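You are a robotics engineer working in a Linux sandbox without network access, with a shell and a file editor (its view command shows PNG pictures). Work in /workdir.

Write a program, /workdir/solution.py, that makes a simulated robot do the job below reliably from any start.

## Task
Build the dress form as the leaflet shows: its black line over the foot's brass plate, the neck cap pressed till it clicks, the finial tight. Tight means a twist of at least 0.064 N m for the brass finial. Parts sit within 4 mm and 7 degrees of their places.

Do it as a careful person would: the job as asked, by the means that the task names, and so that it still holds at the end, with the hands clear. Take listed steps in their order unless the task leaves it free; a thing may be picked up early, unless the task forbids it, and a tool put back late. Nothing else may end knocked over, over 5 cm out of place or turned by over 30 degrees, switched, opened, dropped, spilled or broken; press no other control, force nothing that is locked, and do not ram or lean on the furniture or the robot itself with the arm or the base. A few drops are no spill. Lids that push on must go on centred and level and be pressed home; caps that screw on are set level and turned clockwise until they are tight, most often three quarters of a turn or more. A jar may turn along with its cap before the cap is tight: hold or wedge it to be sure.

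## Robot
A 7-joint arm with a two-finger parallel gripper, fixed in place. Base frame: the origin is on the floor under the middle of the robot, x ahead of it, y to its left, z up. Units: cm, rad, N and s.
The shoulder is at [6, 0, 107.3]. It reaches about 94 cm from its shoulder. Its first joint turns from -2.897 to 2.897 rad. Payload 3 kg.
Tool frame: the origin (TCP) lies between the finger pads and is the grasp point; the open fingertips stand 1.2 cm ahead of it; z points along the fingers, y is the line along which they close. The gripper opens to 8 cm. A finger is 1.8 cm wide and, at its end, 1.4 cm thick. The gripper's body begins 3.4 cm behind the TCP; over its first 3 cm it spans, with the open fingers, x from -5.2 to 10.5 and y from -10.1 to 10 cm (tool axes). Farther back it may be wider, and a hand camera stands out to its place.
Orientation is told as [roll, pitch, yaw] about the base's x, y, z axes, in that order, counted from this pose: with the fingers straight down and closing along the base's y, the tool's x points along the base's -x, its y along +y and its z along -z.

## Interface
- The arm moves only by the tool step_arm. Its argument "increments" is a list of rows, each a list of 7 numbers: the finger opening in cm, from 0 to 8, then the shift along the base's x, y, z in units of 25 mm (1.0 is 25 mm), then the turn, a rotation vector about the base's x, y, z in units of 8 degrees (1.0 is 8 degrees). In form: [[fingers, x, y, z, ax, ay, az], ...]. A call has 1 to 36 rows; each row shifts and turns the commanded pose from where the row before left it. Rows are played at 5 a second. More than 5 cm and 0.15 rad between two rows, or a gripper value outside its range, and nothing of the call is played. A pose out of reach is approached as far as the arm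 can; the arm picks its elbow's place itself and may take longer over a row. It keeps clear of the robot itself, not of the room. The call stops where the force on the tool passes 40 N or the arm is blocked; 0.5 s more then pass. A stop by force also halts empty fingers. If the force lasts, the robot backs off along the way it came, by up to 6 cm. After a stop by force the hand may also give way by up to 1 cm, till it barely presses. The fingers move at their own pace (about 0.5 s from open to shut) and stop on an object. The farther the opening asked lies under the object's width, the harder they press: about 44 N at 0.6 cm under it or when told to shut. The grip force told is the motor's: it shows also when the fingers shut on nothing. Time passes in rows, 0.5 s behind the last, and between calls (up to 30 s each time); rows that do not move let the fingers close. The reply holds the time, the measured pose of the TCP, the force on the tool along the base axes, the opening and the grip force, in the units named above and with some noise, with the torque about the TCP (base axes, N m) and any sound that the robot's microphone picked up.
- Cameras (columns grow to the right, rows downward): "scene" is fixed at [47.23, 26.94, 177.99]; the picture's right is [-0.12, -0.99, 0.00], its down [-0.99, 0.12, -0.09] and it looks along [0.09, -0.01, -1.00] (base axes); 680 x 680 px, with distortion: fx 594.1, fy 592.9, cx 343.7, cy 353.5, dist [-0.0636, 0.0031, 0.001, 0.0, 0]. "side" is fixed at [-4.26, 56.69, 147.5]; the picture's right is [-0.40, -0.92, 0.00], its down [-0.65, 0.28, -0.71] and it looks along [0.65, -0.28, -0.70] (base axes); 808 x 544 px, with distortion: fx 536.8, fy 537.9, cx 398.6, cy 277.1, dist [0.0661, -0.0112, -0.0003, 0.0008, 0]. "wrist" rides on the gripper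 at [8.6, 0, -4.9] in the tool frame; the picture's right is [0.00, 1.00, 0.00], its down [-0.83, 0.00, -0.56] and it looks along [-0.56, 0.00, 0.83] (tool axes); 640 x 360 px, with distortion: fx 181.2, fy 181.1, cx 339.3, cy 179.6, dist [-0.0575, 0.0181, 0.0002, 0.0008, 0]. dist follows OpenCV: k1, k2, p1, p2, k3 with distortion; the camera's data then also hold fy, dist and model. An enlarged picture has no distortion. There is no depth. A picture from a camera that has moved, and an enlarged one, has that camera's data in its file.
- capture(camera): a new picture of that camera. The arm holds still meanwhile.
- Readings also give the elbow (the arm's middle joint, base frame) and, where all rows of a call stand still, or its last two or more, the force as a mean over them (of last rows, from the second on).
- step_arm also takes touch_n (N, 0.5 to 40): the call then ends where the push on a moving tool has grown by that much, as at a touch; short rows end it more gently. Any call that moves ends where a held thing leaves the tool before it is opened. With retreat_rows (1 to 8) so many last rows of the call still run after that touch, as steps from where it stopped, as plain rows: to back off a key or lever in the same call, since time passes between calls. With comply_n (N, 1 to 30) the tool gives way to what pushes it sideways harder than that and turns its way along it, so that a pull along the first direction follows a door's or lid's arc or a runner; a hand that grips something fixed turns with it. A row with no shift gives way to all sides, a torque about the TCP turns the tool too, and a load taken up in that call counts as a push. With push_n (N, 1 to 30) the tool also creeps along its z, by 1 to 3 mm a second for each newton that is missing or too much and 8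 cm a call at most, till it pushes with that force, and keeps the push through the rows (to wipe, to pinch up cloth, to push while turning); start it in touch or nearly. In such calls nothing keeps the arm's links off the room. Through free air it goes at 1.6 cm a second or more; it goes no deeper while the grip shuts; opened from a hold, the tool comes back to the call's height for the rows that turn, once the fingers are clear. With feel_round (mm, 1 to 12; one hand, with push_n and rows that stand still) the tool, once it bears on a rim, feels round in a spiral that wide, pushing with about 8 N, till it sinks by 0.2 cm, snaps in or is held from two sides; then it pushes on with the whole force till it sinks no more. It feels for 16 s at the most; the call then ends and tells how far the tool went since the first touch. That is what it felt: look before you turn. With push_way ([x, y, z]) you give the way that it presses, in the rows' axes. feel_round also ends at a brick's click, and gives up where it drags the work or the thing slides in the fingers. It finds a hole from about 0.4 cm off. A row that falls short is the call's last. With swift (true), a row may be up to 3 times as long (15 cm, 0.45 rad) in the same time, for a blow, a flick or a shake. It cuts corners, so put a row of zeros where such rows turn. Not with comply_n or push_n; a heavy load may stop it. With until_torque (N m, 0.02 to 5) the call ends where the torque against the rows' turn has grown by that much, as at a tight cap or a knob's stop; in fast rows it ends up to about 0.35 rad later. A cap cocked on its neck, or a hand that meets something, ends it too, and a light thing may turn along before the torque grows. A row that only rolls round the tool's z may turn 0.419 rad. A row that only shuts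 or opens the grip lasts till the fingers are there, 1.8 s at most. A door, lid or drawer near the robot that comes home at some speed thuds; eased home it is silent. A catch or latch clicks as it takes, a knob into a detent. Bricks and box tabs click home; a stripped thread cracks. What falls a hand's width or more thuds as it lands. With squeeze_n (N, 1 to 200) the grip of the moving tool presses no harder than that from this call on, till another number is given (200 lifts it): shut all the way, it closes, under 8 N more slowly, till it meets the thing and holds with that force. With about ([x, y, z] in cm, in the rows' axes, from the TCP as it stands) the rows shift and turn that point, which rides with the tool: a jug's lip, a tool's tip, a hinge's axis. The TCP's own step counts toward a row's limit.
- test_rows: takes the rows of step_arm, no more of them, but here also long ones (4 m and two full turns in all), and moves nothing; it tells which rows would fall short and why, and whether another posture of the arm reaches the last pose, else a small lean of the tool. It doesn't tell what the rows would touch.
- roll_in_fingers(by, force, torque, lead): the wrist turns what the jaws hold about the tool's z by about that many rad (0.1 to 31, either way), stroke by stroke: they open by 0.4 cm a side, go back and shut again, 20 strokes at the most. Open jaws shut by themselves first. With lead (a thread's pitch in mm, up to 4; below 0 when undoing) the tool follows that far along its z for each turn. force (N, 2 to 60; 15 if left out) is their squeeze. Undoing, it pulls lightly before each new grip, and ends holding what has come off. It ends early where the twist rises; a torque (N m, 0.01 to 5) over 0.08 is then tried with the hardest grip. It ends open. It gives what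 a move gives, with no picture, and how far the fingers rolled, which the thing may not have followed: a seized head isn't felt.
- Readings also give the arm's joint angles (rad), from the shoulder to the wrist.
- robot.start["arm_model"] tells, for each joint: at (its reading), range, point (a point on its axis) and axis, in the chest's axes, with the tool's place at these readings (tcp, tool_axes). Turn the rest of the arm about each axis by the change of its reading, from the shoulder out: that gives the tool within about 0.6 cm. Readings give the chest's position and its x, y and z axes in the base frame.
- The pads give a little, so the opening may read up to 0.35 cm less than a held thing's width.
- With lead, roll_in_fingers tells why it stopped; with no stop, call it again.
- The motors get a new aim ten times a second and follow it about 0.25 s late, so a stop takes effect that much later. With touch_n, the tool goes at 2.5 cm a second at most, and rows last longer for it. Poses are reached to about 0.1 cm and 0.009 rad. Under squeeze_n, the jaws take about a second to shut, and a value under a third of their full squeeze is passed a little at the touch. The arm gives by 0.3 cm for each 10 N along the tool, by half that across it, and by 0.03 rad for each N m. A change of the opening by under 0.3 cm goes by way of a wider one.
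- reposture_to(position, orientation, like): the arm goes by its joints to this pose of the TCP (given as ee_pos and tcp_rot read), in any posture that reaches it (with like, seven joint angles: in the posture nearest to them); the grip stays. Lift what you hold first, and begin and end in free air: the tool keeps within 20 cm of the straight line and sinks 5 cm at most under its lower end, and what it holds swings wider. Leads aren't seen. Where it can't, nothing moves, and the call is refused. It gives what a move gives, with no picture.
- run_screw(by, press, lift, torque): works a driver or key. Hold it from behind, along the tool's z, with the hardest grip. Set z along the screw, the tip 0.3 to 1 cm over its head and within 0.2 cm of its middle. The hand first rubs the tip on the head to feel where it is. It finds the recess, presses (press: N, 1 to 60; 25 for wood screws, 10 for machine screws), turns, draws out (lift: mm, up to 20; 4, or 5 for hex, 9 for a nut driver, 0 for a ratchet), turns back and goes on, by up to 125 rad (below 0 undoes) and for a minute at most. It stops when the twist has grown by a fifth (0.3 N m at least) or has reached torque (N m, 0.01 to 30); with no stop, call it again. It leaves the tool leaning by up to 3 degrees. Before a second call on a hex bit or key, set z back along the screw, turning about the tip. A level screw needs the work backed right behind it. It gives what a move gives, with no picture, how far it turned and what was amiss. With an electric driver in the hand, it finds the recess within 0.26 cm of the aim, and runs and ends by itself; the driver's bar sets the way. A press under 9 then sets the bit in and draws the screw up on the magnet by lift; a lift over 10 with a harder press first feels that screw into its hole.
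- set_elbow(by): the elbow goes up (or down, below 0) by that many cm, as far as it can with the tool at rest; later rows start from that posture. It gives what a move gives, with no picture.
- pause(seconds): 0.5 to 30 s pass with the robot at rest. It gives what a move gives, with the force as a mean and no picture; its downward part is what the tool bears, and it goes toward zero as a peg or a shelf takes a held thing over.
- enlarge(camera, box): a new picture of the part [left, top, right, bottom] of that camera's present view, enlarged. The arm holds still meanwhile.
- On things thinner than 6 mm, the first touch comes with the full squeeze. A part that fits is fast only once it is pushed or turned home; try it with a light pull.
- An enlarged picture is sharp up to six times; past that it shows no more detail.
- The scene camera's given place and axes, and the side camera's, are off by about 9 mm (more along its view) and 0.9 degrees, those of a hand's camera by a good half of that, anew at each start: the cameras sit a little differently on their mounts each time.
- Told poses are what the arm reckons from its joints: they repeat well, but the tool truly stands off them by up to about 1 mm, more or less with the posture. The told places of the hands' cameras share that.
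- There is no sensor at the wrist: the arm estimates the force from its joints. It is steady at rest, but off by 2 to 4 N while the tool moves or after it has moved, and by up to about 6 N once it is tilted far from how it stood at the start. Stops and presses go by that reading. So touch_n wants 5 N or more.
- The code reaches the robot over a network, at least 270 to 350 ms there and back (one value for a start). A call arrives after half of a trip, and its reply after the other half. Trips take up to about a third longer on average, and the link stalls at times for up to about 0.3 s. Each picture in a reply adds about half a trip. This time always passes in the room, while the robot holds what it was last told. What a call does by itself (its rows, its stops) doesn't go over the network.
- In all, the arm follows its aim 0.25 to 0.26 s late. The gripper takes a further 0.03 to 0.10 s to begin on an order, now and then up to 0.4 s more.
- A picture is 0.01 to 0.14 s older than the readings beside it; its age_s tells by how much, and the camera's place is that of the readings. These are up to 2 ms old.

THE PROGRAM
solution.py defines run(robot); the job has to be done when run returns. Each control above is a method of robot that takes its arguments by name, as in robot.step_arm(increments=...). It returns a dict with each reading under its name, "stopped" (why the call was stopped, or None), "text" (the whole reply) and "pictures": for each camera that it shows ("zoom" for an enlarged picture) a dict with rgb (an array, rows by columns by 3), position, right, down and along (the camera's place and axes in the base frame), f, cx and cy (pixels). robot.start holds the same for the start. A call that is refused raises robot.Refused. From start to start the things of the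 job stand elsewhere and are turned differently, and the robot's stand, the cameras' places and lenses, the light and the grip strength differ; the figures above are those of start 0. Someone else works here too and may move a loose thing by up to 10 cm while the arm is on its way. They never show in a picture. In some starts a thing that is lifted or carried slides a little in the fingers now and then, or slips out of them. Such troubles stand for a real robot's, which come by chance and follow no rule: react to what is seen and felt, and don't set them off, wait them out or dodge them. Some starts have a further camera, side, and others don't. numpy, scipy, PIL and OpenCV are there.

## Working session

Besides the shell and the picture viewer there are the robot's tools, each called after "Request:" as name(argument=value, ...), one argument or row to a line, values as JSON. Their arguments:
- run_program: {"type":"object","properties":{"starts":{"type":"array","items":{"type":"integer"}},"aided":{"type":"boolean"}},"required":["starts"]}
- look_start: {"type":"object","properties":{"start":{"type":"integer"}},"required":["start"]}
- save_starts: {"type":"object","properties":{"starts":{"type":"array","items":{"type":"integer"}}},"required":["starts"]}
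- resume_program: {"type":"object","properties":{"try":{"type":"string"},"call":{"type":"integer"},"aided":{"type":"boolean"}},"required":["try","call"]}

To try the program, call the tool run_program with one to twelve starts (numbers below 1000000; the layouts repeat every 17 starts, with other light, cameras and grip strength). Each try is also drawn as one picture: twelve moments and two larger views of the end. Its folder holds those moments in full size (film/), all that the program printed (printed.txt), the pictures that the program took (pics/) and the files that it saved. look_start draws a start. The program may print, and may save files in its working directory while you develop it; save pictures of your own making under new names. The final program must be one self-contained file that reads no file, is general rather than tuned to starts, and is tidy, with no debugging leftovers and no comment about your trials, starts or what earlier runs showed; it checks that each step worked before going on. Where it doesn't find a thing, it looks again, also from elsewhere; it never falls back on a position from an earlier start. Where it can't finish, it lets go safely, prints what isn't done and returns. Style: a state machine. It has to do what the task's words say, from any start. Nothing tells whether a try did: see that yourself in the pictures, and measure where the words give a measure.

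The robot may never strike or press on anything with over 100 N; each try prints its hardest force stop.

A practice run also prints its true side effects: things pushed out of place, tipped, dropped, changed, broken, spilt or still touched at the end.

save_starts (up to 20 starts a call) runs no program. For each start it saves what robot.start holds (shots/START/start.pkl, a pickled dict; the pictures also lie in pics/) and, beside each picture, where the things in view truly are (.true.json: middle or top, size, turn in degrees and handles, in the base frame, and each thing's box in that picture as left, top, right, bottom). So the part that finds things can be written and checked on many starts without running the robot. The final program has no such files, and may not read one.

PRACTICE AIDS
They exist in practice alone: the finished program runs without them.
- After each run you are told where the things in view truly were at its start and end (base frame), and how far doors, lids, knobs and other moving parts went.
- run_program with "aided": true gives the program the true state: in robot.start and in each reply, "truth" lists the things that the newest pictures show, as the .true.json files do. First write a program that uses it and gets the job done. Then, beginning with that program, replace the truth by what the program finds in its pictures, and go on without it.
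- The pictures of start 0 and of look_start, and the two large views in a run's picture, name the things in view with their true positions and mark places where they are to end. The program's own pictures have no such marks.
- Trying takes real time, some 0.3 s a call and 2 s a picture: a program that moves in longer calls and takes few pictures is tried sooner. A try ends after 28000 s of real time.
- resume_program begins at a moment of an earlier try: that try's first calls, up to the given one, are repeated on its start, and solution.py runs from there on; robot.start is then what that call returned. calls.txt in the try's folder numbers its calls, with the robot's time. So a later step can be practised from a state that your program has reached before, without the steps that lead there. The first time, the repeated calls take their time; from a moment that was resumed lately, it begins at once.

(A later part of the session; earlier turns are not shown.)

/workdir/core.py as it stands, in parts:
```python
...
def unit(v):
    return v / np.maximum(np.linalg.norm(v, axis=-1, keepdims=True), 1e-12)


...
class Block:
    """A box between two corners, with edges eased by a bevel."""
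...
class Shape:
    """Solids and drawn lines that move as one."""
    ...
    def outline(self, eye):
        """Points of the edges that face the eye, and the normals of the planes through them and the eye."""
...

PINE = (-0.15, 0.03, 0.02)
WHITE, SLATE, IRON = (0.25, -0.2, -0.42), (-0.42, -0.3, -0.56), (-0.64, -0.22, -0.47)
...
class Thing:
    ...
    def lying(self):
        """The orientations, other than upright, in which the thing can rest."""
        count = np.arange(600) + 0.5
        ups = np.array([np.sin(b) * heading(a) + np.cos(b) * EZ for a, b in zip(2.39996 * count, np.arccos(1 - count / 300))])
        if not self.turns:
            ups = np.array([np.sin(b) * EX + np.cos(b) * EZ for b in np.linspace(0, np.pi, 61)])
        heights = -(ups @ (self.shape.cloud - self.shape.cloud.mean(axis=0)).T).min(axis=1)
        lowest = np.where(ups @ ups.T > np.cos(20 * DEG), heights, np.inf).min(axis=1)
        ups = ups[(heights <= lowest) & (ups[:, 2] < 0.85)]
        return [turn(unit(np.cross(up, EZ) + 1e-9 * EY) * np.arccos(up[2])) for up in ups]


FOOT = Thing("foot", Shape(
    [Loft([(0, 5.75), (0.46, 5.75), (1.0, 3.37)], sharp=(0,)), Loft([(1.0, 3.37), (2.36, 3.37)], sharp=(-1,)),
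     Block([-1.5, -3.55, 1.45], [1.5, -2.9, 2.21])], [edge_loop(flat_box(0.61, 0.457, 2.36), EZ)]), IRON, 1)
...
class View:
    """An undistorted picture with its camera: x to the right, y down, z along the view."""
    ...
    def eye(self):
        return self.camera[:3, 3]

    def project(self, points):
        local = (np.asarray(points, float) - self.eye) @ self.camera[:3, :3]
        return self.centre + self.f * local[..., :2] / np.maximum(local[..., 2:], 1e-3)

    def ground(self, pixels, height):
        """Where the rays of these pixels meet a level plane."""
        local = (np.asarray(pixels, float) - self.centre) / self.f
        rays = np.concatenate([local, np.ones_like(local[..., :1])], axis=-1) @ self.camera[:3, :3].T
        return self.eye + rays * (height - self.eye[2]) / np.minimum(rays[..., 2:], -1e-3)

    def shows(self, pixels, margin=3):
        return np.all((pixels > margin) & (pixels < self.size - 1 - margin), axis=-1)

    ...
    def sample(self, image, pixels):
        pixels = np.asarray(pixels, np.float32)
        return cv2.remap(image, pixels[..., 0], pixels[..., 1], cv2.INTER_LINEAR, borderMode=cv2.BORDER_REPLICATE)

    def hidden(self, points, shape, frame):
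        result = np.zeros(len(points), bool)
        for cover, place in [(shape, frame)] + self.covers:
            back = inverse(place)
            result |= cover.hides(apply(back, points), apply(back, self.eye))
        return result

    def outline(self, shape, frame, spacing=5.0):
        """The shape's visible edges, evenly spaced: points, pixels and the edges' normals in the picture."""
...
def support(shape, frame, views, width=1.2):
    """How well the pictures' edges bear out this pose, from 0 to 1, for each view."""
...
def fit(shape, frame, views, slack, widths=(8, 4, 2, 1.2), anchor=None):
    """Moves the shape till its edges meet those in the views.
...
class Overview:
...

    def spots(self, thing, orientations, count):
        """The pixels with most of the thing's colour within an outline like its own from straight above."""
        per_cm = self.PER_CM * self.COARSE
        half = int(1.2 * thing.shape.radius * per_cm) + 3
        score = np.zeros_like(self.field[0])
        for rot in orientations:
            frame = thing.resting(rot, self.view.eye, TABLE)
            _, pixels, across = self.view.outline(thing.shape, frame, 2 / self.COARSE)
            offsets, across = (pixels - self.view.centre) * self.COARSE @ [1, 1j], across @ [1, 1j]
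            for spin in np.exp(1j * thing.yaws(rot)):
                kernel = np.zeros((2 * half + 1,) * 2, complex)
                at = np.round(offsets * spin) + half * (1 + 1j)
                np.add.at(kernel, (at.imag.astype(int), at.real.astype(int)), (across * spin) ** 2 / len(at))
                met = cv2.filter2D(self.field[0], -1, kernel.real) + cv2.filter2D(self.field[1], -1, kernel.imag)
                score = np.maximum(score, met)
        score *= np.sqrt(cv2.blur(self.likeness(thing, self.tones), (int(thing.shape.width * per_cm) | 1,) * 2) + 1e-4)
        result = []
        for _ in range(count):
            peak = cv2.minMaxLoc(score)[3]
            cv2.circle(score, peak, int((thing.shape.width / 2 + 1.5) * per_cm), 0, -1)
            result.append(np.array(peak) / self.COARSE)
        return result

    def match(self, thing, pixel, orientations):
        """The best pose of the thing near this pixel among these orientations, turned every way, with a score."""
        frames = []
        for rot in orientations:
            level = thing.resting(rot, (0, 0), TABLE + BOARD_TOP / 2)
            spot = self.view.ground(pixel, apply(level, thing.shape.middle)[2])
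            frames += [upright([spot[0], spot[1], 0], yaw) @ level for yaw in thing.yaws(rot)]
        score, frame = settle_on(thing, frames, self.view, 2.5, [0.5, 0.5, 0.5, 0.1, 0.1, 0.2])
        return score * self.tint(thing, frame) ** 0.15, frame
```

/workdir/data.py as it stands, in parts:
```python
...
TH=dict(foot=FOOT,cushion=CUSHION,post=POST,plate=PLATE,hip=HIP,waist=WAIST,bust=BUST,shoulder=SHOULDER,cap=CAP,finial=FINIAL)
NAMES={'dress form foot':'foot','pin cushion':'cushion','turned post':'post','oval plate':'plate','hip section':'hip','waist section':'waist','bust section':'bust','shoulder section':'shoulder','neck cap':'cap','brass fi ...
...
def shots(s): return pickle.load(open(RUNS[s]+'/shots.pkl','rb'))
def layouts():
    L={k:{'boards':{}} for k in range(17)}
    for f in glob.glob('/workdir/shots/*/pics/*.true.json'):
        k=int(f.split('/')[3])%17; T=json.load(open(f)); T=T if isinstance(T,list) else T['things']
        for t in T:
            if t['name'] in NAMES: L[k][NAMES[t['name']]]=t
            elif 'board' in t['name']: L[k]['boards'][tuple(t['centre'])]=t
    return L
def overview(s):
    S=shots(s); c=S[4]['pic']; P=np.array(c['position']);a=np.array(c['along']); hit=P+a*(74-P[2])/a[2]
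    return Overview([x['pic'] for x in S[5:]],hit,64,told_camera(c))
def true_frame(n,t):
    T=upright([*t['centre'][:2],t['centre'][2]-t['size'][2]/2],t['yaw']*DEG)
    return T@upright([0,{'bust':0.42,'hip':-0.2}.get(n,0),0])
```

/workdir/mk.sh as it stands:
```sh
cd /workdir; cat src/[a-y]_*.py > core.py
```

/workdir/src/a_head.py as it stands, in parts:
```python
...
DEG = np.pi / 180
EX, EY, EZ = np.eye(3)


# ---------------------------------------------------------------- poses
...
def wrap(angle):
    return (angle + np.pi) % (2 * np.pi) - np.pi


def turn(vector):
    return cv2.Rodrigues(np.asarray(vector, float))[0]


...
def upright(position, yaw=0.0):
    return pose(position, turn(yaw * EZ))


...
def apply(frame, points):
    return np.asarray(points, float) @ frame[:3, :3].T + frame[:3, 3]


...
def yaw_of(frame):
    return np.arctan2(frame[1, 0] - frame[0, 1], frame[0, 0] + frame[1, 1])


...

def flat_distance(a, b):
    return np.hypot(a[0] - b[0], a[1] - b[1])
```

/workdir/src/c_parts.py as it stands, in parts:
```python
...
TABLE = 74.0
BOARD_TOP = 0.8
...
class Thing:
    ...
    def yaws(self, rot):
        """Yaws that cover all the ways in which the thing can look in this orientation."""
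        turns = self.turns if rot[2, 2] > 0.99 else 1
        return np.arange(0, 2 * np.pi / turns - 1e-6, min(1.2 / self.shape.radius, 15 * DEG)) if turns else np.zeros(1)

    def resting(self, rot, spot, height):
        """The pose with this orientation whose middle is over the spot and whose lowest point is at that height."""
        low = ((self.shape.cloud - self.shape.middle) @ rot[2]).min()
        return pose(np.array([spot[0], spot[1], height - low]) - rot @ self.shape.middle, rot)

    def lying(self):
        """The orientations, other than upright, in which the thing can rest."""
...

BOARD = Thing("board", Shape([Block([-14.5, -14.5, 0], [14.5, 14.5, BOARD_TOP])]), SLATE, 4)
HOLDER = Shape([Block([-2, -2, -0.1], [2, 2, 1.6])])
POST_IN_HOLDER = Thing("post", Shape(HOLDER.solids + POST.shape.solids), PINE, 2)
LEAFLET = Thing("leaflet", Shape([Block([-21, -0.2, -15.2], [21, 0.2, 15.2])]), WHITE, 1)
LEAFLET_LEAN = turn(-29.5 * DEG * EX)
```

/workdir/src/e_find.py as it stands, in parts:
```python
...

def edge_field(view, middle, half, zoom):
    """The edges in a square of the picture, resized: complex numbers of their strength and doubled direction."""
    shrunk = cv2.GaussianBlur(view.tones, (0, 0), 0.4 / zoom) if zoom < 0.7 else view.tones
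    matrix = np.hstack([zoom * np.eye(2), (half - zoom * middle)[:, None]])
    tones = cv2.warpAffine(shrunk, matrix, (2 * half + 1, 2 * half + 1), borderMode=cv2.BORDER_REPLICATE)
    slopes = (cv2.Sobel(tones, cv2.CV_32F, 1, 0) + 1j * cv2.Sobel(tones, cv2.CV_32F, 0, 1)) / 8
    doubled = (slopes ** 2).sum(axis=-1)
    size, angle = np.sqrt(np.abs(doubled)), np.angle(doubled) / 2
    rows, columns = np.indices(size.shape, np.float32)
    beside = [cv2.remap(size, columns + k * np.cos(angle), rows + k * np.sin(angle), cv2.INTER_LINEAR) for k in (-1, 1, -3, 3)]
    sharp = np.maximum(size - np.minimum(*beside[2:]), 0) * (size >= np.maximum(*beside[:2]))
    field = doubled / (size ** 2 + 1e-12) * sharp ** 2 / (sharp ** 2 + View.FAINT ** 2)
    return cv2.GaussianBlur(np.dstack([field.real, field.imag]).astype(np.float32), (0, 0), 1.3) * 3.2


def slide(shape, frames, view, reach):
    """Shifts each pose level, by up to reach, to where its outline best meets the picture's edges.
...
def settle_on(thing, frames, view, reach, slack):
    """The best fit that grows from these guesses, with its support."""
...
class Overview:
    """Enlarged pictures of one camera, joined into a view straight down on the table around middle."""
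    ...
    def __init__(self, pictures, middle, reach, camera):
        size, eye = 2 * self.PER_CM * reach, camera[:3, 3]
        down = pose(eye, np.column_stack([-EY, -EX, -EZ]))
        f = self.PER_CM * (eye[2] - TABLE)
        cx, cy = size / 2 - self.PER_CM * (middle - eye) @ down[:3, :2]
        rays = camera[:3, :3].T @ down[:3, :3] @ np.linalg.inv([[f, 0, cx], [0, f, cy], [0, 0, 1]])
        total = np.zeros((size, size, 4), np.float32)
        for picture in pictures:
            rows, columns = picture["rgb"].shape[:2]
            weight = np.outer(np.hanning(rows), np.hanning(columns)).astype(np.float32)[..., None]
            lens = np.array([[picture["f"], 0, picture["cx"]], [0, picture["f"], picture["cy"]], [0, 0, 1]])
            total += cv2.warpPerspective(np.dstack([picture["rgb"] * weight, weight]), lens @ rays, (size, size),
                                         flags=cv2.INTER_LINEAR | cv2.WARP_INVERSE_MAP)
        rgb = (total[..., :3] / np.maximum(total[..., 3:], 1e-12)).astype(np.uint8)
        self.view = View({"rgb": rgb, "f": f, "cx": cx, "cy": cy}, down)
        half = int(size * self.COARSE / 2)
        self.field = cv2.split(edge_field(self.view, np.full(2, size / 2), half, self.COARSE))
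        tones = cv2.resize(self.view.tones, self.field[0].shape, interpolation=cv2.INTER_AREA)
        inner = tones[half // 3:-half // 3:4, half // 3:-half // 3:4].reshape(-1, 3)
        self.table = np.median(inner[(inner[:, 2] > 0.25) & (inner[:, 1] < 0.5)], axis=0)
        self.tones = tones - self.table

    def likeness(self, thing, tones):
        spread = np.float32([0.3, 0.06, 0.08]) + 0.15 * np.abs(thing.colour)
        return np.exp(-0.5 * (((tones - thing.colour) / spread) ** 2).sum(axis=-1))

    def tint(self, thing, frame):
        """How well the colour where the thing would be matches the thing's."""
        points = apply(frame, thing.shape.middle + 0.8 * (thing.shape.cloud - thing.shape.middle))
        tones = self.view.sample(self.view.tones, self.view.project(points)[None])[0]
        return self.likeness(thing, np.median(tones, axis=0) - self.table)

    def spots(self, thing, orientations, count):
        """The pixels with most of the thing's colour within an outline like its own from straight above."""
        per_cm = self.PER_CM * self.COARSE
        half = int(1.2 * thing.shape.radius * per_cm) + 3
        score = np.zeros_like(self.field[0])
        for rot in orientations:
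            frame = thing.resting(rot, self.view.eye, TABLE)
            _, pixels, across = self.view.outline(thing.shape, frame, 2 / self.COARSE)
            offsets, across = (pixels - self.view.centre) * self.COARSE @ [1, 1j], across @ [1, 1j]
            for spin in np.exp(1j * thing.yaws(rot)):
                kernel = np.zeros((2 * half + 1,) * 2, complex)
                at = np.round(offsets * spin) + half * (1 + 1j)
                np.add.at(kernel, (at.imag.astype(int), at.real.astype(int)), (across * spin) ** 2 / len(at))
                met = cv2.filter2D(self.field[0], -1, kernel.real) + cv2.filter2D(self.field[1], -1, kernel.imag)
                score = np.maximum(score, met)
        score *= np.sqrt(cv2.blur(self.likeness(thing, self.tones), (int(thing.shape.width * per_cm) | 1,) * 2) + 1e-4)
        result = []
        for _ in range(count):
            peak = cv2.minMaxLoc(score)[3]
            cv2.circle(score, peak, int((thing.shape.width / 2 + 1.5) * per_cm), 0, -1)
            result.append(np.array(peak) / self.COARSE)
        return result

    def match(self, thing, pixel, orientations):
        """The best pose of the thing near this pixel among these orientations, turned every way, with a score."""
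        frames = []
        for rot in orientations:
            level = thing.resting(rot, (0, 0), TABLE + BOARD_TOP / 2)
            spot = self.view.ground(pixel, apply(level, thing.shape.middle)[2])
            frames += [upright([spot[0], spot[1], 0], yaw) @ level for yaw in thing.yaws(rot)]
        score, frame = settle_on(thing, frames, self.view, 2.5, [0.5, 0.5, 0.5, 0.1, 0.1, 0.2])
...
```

```bash
cd /workdir; python3 - <<'E'
s=open('src/e_find.py').read()
i=s.index('    def likeness(self')
s=s[:i]+'''    def likeness(self, thing, tones):
        spread = np.float32([0.3, 0.07, 0.1]) + 0.15 * np.abs(thing.colour)
        return 1 / (1 + (((tones - thing.colour) / spread) ** 2).sum(axis=-1) / 2)

    def tint(self, thing, frame):
        """How well the colour where the thing would be matches the thing's."""
        points = apply(frame, thing.shape.middle + 0.8 * (thing.shape.cloud - thing.shape.middle))
        tones = self.view.sample(self.view.tones, self.view.project(points)[None])[0]
        return self.likeness(thing, np.median(tones, axis=0) - self.table)

    def cross_out(self, shape, frame):
        """Nothing else is sought where this shape shows."""
        pixels = self.view.project(apply(frame, shape.cloud)) * self.COARSE
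        cv2.fillConvexPoly(self.unclaimed, cv2.convexHull(pixels.astype(np.int32)), 0)

    def outlined(self, thing, rot):
        """For each place, how well its edges meet the thing's outline from straight above, at the best yaw."""
        shape = HOLDER if thing is POST_IN_HOLDER else thing.shape
        half = int(1.3 * shape.radius * self.PER_CM * self.COARSE) + 3
        _, pixels, across = self.view.outline(shape, thing.resting(rot, self.view.eye, TABLE), 2 / self.COARSE)
        offsets, across = (pixels - self.view.centre) * self.COARSE @ [1, 1j], across @ [1, 1j]
        score = 0
        for spin in np.exp(1j * thing.yaws(rot)):
            kernel = np.zeros((2 * half + 1,) * 2, complex)
            at = np.round(offsets * spin) + half * (1 + 1j)
            np.add.at(kernel, (at.imag.astype(int), at.real.astype(int)), (across * spin) ** 2 / len(at))
            score = np.maximum(score, cv2.filter2D(self.field[0], -1, kernel.real) + cv2.filter2D(self.field[1], -1, kernel.imag))
        return score

    def spots(self, thing, orientations):
        """Pixels with much of the thing's colour within an outline like its own, the likeliest first."""
        width = thing.shape.width * self.PER_CM * self.COARSE
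        coloured = cv2.blur(self.likeness(thing, self.tones), (int(0.8 * width) | 1,) * 2)
        score = np.max([self.outlined(thing, rot) for rot in orientations], axis=0) * np.sqrt(coloured) * self.unclaimed
        for _ in range(8):
            peak = cv2.minMaxLoc(score)[3]
            cv2.circle(score, peak, int(width / 2 + 1.5 * self.PER_CM * self.COARSE), 0, -1)
            yield np.array(peak) / self.COARSE

    def guesses(self, thing, orientations):
        """Poses of the thing in these orientations, with their scores, up to the first convincing one."""
        levels = [thing.resting(rot, (0, 0), TABLE + BOARD_TOP / 2) for rot in orientations]
        for pixel in self.spots(thing, orientations):
            spot = self.view.ground(pixel, TABLE + thing.shape.width / 2)
            frames = [upright([spot[0], spot[1], 0], yaw) @ level for level in levels for yaw in thing.yaws(level)]
            score, frame = settle_on(thing, frames, self.view, 3.0, [0.5, 0.5, 0.5, 0.1, 0.1, 0.2])
            score *= self.tint(thing, frame) ** 0.15
            yield score, thing, frame
            if score > CONVINCING:
                return

    def locate(self, things, lying=False):
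        """The poses of those of the things that show; no two are given the same place."""
        guesses = [g for thing in things for g in self.guesses(thing, thing.lying() if lying else [np.eye(3)])]
        found = {}
        for score, thing, frame in sorted(guesses, key=lambda guess: -guess[0]):
            column, row = np.clip(self.view.project(apply(frame, thing.shape.middle)) * self.COARSE, 0, len(self.tones) - 1)
            if score > PLAUSIBLE and thing not in found and self.unclaimed[int(row), int(column)]:
                found[thing] = frame
                self.cross_out(thing.shape, frame)
        return found

    def boards(self):
        result = []
        for pixel in itertools.islice(self.spots(BOARD, [np.eye(3)]), 2):
            frames = [upright(self.view.ground(pixel, TABLE), yaw) for yaw in BOARD.yaws(np.eye(3))]
            frame = slide(BOARD.shape, frames, self.view, 3.0)[0][1]
            result.append(fit(BOARD.shape, frame, [self.view], [2, 2, 0.01, 0.001, 0.001, 0.1]))
        return [frame for frame in result if support(BOARD.shape, frame, [self.view])[0] > 0.3]

    def leaflet(self):
        """The leaflet is where most print stands on white; it faces the robot, more or less."""
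        printed = cv2.blur(np.hypot(*self.field), (15, 15)) * cv2.blur(self.likeness(LEAFLET, self.tones) ** 2, (15, 15))
        peak = cv2.minMaxLoc(cv2.GaussianBlur(printed, (0, 0), 8 * self.PER_CM * self.COARSE))[3]
        spot = self.view.ground(np.array(peak) / self.COARSE, TABLE + 12)
        facing = azimuth_of(spot) - 90 * DEG
        for reach in (14, 4):
            frames = [LEAFLET.resting(turn(yaw * EZ) @ LEAFLET_LEAN, spot, TABLE) for yaw in facing + np.arange(-60, 61, 2) * DEG]
            frame = slide(LEAFLET.shape, frames, self.view, reach)[0][1]
            spot = frame[:3, 3]
        frame = fit(LEAFLET.shape, frame, [self.view], [2, 2, 2, 0.02, 0.02, 0.02])
        return frame if support(LEAFLET.shape, frame, [self.view], 4)[0] > 0.35 else None
'''
s=s.replace("        self.tones = tones - self.table\n","        self.tones = tones - self.table\n        self.unclaimed = np.ones_like(self.field[0])\n")
s=s.replace("def edge_field(","CONVINCING, PLAUSIBLE = 0.68, 0.45\n\n\ndef edge_field(",1)
open('src/e_find.py','w').write(s)
s=open('src/a_head.py').read()
s=s.replace("EX, EY, EZ = np.eye(3)\n","EX, EY, EZ = np.eye(3)\nARM_ROOT = np.array([6.0, 0.0, 107.3])\n")
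s=s.replace("def flat_distance","def azimuth_of(point):\n    return np.arctan2(point[1] - ARM_ROOT[1], point[0] - ARM_ROOT[0])\n\n\ndef flat_distance")
open('src/a_head.py','w').write(s)
s=open('src/c_parts.py').read()
s=s.replace("Shape([Block([-14.5, -14.5, 0], [14.5, 14.5, BOARD_TOP])])","Shape([Block([-14.5, -14.5, 0], [14.5, 14.5, BOARD_TOP])], spacing=1.0)").replace("Shape([Block([-21, -0.2, -15.2], [21, 0.2, 15.2])])","Shape([Block([-21, -0.1, -15.2], [21, 0.1, 15.2])], spacing=1.5)")
open('src/c_parts.py','w').write(s)
E
sh mk.sh; cat > t9.py <<'E'
from data import *
import time,sys
out=pickle.load(open('top_truth.pkl','rb')); L=layouts()
TH['post']=POST_IN_HOLDER
og=Overview.guesses; log={}
def g(self,t,o):
    for x in og(self,t,o): log.setdefault(t,[]).append(x); yield x
Overview.guesses=g
for s in map(int,sys.argv[1:]):
    t0=time.time(); o=overview(s); line=[]; log.clear(); sh=out[s]['foot'][0][:3,3]-true_frame('foot',L[s%17]['foot'])[:3,3]
    lf=o.leaflet(); B=o.boards()
    if lf is not None:
        o.cross_out(LEAFLET.shape,lf); tl=L[s%17].get('leaflet')
        line.append('leaf %.2f'%support(LEAFLET.shape,lf,[o.view],4)[0]+(' %s %.0f'%((lf[:3,3]-sh-tl['centre']).round(1),yaw_of(lf)/DEG-tl['yaw']) if tl else ''))
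    line.append('boards '+' '.join('%.2f'%support(BOARD.shape,b,[o.view])[0] for b in B)+' t%.0f |'%(time.time()-t0))
    F=o.locate(list(TH.values()))
    for n,t in TH.items():
        T=out[s][n][0]; far=lambda f:flat_distance(apply(f,t.shape.middle),apply(T,t.shape.middle))
        good=max([x[0] for x in log[t] if far(x[2])<1.5],default=0); bad=max([x[0] for x in log[t] if far(x[2])>=1.5],default=0)
        e='MISS' if t not in F else 'WRONG' if far(F[t])>1.2 else ''
        if not e and t.turns:
            dy=wrap(yaw_of(F[t])-yaw_of(T))/DEG; 
            if abs(dy)>170 and t.turns==1: e='flip'
            elif abs(wrap(2*dy*DEG))>12*DEG: e='yaw%.0f'%dy
        if not e and np.arccos(min(1,F[t][:3,2]@T[:3,2]))>6*DEG: e='tilt%.0f'%(np.arccos(F[t][:3,2]@T[:3,2])/DEG)
        line.append('%s %d/%d%s'%(n[:4],100*good,100*bad,e))
    print(s,' '.join(line),round(time.time()-t0),flush=True)
E
python3 t9.py $(seq 102 110) > o1.txt 2>&1 & python3 t9.py $(seq 111 118) > o2.txt 2>&1; wait; cat o1.txt o2.txt
```

```text
102 leaf 0.94 [-1.2 -1.7  0.1] -1 boards 0.63 0.58 t4 | foot 87/0 cush 69/0 post 0/35MISS plat 82/0 hip 83/0 wais 68/0 bust 77/0 shou 81/44 cap 71/0 fini 70/0 18
103 leaf 0.96 boards 0.40 0.46 t4 | foot 81/0 cush 64/22 post 64/36 plat 86/0 hip 76/0 wais 80/0 bust 82/0 shou 77/35 cap 70/0 fini 69/0 18
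104 leaf 0.94 [-1.5 -1.3  0.1] 0 boards 0.55 0.61 t4 | foot 90/0 cush 76/0tilt6 post 0/35MISS plat 84/0 hip 80/52 wais 85/0 bust 82/0 shou 85/0 cap 67/41 fini 70/0 19
105 leaf 0.94 boards 0.71 0.62 t4 | foot 88/0 cush 73/0 post 0/41MISS plat 82/0 hip 73/44 wais 81/0 bust 74/0 shou 78/36 cap 81/0 fini 74/0 18
106 leaf 0.95 [-1.5 -1.5  0.6] -0 boards 0.71 0.60 t4 | foot 90/0 cush 78/0 post 0/41MISS plat 80/0 hip 75/0 wais 84/0 bust 72/46 shou 80/0 cap 75/0 fini 70/0tilt11 17
107 leaf 0.93 [-1.3 -1.4 -0.3] -0 boards 0.76 0.59 t3 | foot 85/0 cush 63/25tilt9 post 67/35 plat 79/0 hip 81/39 wais 83/0 bust 83/0 shou 85/37 cap 81/0 fini 87/0 18
108 leaf 0.97 boards 0.55 0.55 t4 | foot 90/0 cush 81/0 post 0/39MISS plat 87/0 hip 79/0 wais 84/0 bust 85/0 shou 87/37 cap 74/0 fini 80/0 18
109 leaf 0.95 boards 0.77 0.63 t4 | foot 87/0 cush 69/0 post 0/42MISS plat 86/0 hip 76/0 wais 82/0 bust 81/0 shou 87/0 cap 85/0 fini 60/42 18
110 leaf 0.92 boards 0.73 0.54 t4 | foot 88/0 cush 72/0 post 74/0 plat 71/0 hip 84/46 wais 84/0 bust 73/0 shou 82/35 cap 79/0 fini 68/0 15
111 leaf 0.94 [-1.2 -1.3 -0.5] 0 boards 0.48 0.52 t4 | foot 84/0 cush 80/0 post 0/38MISS plat 85/0 hip 83/0 wais 82/42 bust 87/0 shou 83/47 cap 80/0 fini 61/44 19
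112 leaf 0.88 [-1.2 -0.5 -0.6] 1 boards 0.69 0.49 t4 | foot 91/0 cush 78/0 post 71/37 plat 81/0 hip 77/45 wais 77/0 bust 83/0 shou 79/35 cap 67/32 fini 66/39 19
113 leaf 0.94 boards 0.66 0.57 t4 | foot 87/0 cush 81/0 post 0/36MISS plat 89/0 hip 84/41 wais 85/41 bust 80/0 shou 88/38 cap 62/28 fini 59/37tilt10 20
114 leaf 0.93 boards 0.65 0.40 t3 | foot 83/0flip cush 83/0 post 67/32 plat 73/51 hip 0/54MISS wais 82/0 bust 78/0 shou 74/0 cap 87/0 fini 78/0tilt11 19
115 leaf 0.93 [-1.3 -1.4 -0.4] 0 boards 0.63 0.62 t4 | foot 89/0 cush 79/0 post 0/37MISS plat 89/0 hip 83/47 wais 86/0 bust 80/0 shou 73/49 cap 67/35 fini 63/39 19
116 leaf 0.94 boards 0.69 0.70 t4 | foot 84/0 cush 84/0 post 0/32MISS plat 82/0 hip 84/45 wais 73/40 bust 78/0 shou 78/34 cap 76/0 fini 87/0 18
117 leaf 0.95 boards 0.56 0.50 t3 | foot 87/0 cush 71/0tilt8 post 0/37MISS plat 84/0 hip 86/0 wais 81/0 bust 76/0 shou 88/48 cap 66/33 fini 59/40 17
118 leaf 0.94 boards 0.65 0.49 t4 | foot 84/0 cush 83/0 post 0/42MISS plat 74/0 hip 79/53 wais 81/0 bust 84/0 shou 83/43 cap 63/31 fini 56/38tilt80 18
```

```bash
cd /workdir; python3 - <<'E'
s=open('src/e_find.py').read()
i=s.index('    def cross_out(self'); j=s.index('    def outlined(self')
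s=s[:i]+'''    def paint(self, mask, shape, frame, value):
        pixels = self.view.project(apply(frame, shape.cloud)) * self.COARSE
        cv2.fillConvexPoly(mask, cv2.convexHull(pixels.astype(np.int32)), value)

    def cross_out(self, shape, frame):
        """Nothing else is sought where this shape shows."""
        self.paint(self.unclaimed, shape, frame, 0)

'''+s[j:]
i=s.index('    def spots(self'); j=s.index('    def leaflet(self')
s=s[:i]+'''    def spots(self, thing, orientations, count):
        """Pixels with much of the thing's colour within an outline like its own, the likeliest first."""
        width = thing.shape.width * self.PER_CM * self.COARSE
        coloured = cv2.blur(self.likeness(thing, self.tones), (int(0.8 * width) | 1,) * 2)
        score = np.max([self.outlined(thing, rot) for rot in orientations], axis=0) * np.sqrt(coloured) * self.unclaimed
        if thing is POST_IN_HOLDER:
            score *= cv2.erode(self.on_boards, np.ones((int(width),) * 2)) + 0.2
        for _ in range(count):
            peak = cv2.minMaxLoc(score)[3]
            cv2.circle(score, peak, int(width / 2 + 1.5 * self.PER_CM * self.COARSE), 0, -1)
            yield np.array(peak) / self.COARSE

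    def guesses(self, thing, orientations, count):
        """Poses of the thing in these orientations, with their scores, up to the first convincing one."""
        levels = [thing.resting(rot, (0, 0), TABLE + BOARD_TOP / 2) for rot in orientations]
        for pixel in self.spots(thing, orientations, count):
            spot = self.view.ground(pixel, TABLE + thing.shape.width / 2)
            frames = [upright([spot[0], spot[1], 0], yaw) @ level for level in levels for yaw in thing.yaws(level)]
            score, frame = settle_on(thing, frames, self.view, 3.0, [0.5, 0.5, 0.5, 0.1, 0.1, 0.2])
            score *= self.tint(thing, frame) ** 0.1
            yield score, thing, frame
            if score > CONVINCING:
                return

    def locate(self, things):
        """The poses of those of the things that show, sought upright first; no two get the same place."""
        guesses, found = [], {}
        for lying, count, enough in ((False, 5, CONVINCING), (False, 14, CONVINCING), (True, 5, PLAUSIBLE)):
            for thing in things:
                if thing not in found and not (lying and thing in (FOOT, POST_IN_HOLDER)):
                    guesses += self.guesses(thing, thing.lying() if lying else [np.eye(3)], count)
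            for score, thing, frame in sorted(guesses, key=lambda guess: -guess[0]):
                pixel = np.clip(self.view.project(apply(frame, thing.shape.middle)) * self.COARSE, 0, len(self.tones) - 1)
                if score > enough and thing not in found and self.unclaimed[int(pixel[1]), int(pixel[0])]:
                    found[thing] = frame
                    self.cross_out(thing.shape, frame)
        return found

    def boards(self):
        result = []
        for pixel in self.spots(BOARD, [np.eye(3)], 2):
            frames = [upright(self.view.ground(pixel, TABLE), yaw) for yaw in BOARD.yaws(np.eye(3))]
            frame = fit(BOARD.shape, slide(BOARD.shape, frames, self.view, 3.0)[0][1], [self.view], [2, 2, 0.01, 0.001, 0.001, 0.1])
            if support(BOARD.shape, frame, [self.view], 3)[0] > 0.4:
                self.paint(self.on_boards, BOARD.shape, frame, 1)
                result.append(frame)
        return result

'''+s[j:]
s=s.replace("        self.unclaimed = np.ones_like(self.field[0])\n","        self.unclaimed, self.on_boards = np.ones_like(self.field[0]), np.zeros_like(self.field[0])\n")
s+='''

def line_shows(thing, frame, view):
    """From 1 where a section's black line shows where this pose puts it, to -1 where it should and does not."""
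    heights = np.linspace(0.3, thing.line[-1, 2] - 0.3, 16)
    points = apply(frame, np.column_stack([0 * heights, np.interp(heights, thing.line[:, 2], thing.line[:, 1]), heights]))
    facing = unit(view.eye - points) @ -frame[:3, 1] > 0.2
    shown = facing & view.shows(view.project(points)) & ~view.hidden(points, thing.shape, frame)
    if shown.sum() < 4:
        return 0.0
    across = points[shown, None] + np.linspace(-0.6, 0.6, 25)[:, None] * frame[:3, 0]
    profile = np.median(view.sample(view.tones, view.project(across))[..., 0], axis=0)
    darkness = min(profile[:6].max(), profile[-6:].max()) - np.convolve(profile, np.ones(3) / 3, "same")[8:17].min()
    return np.clip((darkness - 0.35) / 0.2, -1, 1)
'''
open('src/e_find.py','w').write(s)
s=open('src/c_parts.py').read()
s=s.replace("ups = ups[(heights <= lowest) & (ups[:, 2] < 0.85)]","ups = ups[(heights <= lowest) & (ups[:, 2] < 0.85) & ((ups[:, 1] >= 0) | (self.turns != 2))]")
s=s.replace("PINE = (-0.15, 0.03, 0.02)","PINE = (-0.3, 0.07, 0.02)")
open('src/c_parts.py','w').write(s)
s=open('t9.py').read()
s=s.replace("def g(self,t,o):","def g(self,t,o,c):").replace("og(self,t,o)","og(self,t,o,c)").replace("[o.view])[0] for b in B","[o.view],3)[0] for b in B")
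open('t9.py','w').write(s)
E
sh mk.sh; python3 t9.py $(seq 102 110) > o1.txt 2>&1 & python3 t9.py $(seq 111 118) > o2.txt 2>&1; wait; cat o1.txt o2.txt | cut -d'|' -f2
cat > t10.py <<'E'
from data import *
import core
P2,poses2,cams2=pickle.load(open('b2.pkl','rb'))
clip=np.clip
for run in ['006_start7','008_start4','008_start15','008_start11']:
    S=pickle.load(open(f'runs/{run}/shots.pkl','rb'))
    for full,n in NAMES.items():
        if n not in('hip','waist','bust','shoulder') or (run,full) not in poses2: continue
        t=TH[n]; T=poses2[run,full]; vs=[View(s['pic']) for s in S if s['tag']==full]
        for v in vs: v.camera=v.camera@cams2[run]
        o=[]
        for v in vs:
            T2=fit(t.shape,T@upright([0,0,0],np.pi),[v],[.5,.5,.1,.02,.02,.05],(16,8,4,2,1.2))
            o.append('%d/%d(%.1f/%.1f)'%(100*support(t.shape,T,[v])[0],100*support(t.shape,T2,[v])[0],line_shows(t,T,v),line_shows(t,T2,v)))
        print(run,n,' '.join(o))
E
sed -i 's/return np.clip((darkness - 0.35) \/ 0.2, -1, 1)/return darkness/' core.py; python3 t10.py; sh mk.sh
```

```text
 foot 87/0 cush 69/0 post 63/36 plat 84/0 hip 83/0 wais 70/0 bust 79/0 shou 82/44 cap 73/0 fini 71/0 20
 foot 81/0 cush 73/25tilt167 post 69/0 plat 88/0 hip 76/0 wais 81/0 bust 82/0 shou 78/35 cap 73/0 fini 70/0 20
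 foot 90/0 cush 77/0tilt6 post 72/0 plat 86/0 hip 81/52 wais 86/0 bust 82/0 shou 86/0 cap 69/41 fini 70/0 16
 foot 88/0 cush 74/0 post 71/0 plat 84/0 hip 74/44 wais 81/0 bust 74/0 shou 78/36 cap 81/0 fini 74/0 16
 foot 90/0 cush 79/0 post 75/0 plat 82/0 hip 75/0 wais 84/0 bust 72/46 shou 80/0 cap 77/0 fini 71/0tilt11 16
 foot 85/0 cush 72/28tilt167 post 72/0 plat 80/0 hip 82/39 wais 83/0 bust 83/0 shou 85/37 cap 83/0 fini 87/0 20
 foot 90/0 cush 81/0 post 72/0 plat 88/0 hip 79/0 wais 84/0 bust 85/0 shou 87/37 cap 76/0 fini 80/0 15
 foot 87/0 cush 69/0 post 73/0 plat 87/0 hip 77/0 wais 82/0 bust 81/0 shou 87/0 cap 87/0 fini 74/47tilt178 20
 foot 88/0 cush 72/0 post 77/0 plat 75/0 hip 84/46 wais 84/0 bust 74/0 shou 82/35 cap 80/0 fini 68/0 17
 foot 84/0 cush 81/0 post 74/0 plat 86/0 hip 83/0 wais 82/42 bust 87/0 shou 83/47 cap 81/0 fini 72/49tilt171 21
 foot 91/0 cush 78/0 post 74/0 plat 81/0 hip 77/46 wais 77/0 bust 83/0 shou 79/35 cap 70/0 fini 73/46tilt177 22
 foot 87/0 cush 82/0 post 73/0 plat 89/0 hip 84/41 wais 85/41 bust 80/0 shou 88/38 cap 75/37tilt173 fini 67/48tilt166 28
 foot 83/0flip cush 83/0 post 70/0 plat 78/55 hip 76/55 wais 83/0 bust 81/0 shou 75/0 cap 88/0 fini 78/0tilt11 19
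 foot 89/0 cush 79/0 post 78/0 plat 90/0 hip 83/47 wais 87/0 bust 80/0 shou 73/50 cap 70/0 fini 70/43tilt162 21
 foot 85/0 cush 85/0 post 70/0 plat 83/0 hip 85/46 wais 74/41 bust 80/0 shou 80/35 cap 79/0 fini 87/0 16
 foot 87/0 cush 71/0tilt8 post 77/0 plat 85/0 hip 87/0 wais 82/0 bust 76/0 shou 88/48 cap 68/0 fini 65/44tilt168 23
 foot 84/0 cush 84/0 post 74/0 plat 74/0 hip 79/53 wais 81/0 bust 84/0 shou 83/43 cap 73/33tilt173 fini 64/47 23
006_start7 hip 73/55(0.0/-0.0) 69/55(0.0/0.0) 79/74(0.8/0.0) 74/63(0.0/0.0)
006_start7 waist 72/43(0.0/-0.0) 70/45(0.0/0.0) 79/49(0.0/-0.0) 74/52(1.0/0.0)
006_start7 bust 70/49(0.0/0.0) 68/48(0.9/0.0) 71/45(0.8/0.0) 68/44(0.0/0.0)
006_start7 shoulder 79/59(0.9/0.0) 70/47(0.0/-0.0) 81/49(0.0/-0.0) 68/59(0.0/0.0)
008_start4 hip 74/57(0.0/-0.0) 66/55(0.0/0.0) 72/58(0.0/0.0) 68/58(0.0/0.0) 77/79(0.7/0.0) 75/68(0.0/0.0)
008_start4 waist 74/50(0.0/-0.0) 77/56(0.0/0.0) 65/43(0.0/0.0) 72/62(0.6/0.0) 72/55(0.7/0.0) 58/54(0.0/0.0)
008_start4 bust 59/47(0.5/0.0) 68/39(0.0/0.0) 48/46(0.0/0.0) 73/48(0.0/-0.0) 56/50(0.0/0.0) 52/55(0.0/0.0)
008_start15 waist 57/55(0.8/0.0) 67/55(0.8/0.0) 68/51(0.0/0.0) 78/52(0.0/-0.0) 60/52(0.0/0.0) 52/55(0.0/0.0)
008_start15 bust 62/49(0.7/0.0) 55/42(0.0/0.0) 58/46(0.0/0.0) 37/49(0.0/-0.0) 75/44(0.0/0.0) 71/50(0.0/0.0)
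008_start15 shoulder 59/63(0.0/0.0) 74/51(0.8/0.0) 75/62(0.0/0.0) 65/64(0.9/0.0) 86/68(0.0/0.0) 69/54(0.0/0.0)
008_start11 hip 79/63(0.0/0.0) 84/58(0.0/0.0) 79/73(0.0/-0.0) 79/50(0.0/-0.0) 74/59(0.0/0.0) 76/70(0.7/0.0)
008_start11 bust 71/47(0.0/0.0) 70/40(0.0/-0.0) 71/47(0.0/0.0) 66/44(0.0/0.0) 73/43(0.0/0.0) 70/44(0.9/0.0)
008_start11 shoulder 73/55(0.0/0.0) 80/53(0.9/0.0) 74/58(0.0/0.0) 80/62(0.8/0.0) 83/63(0.0/0.0) 81/53(0.0/-0.0)
```

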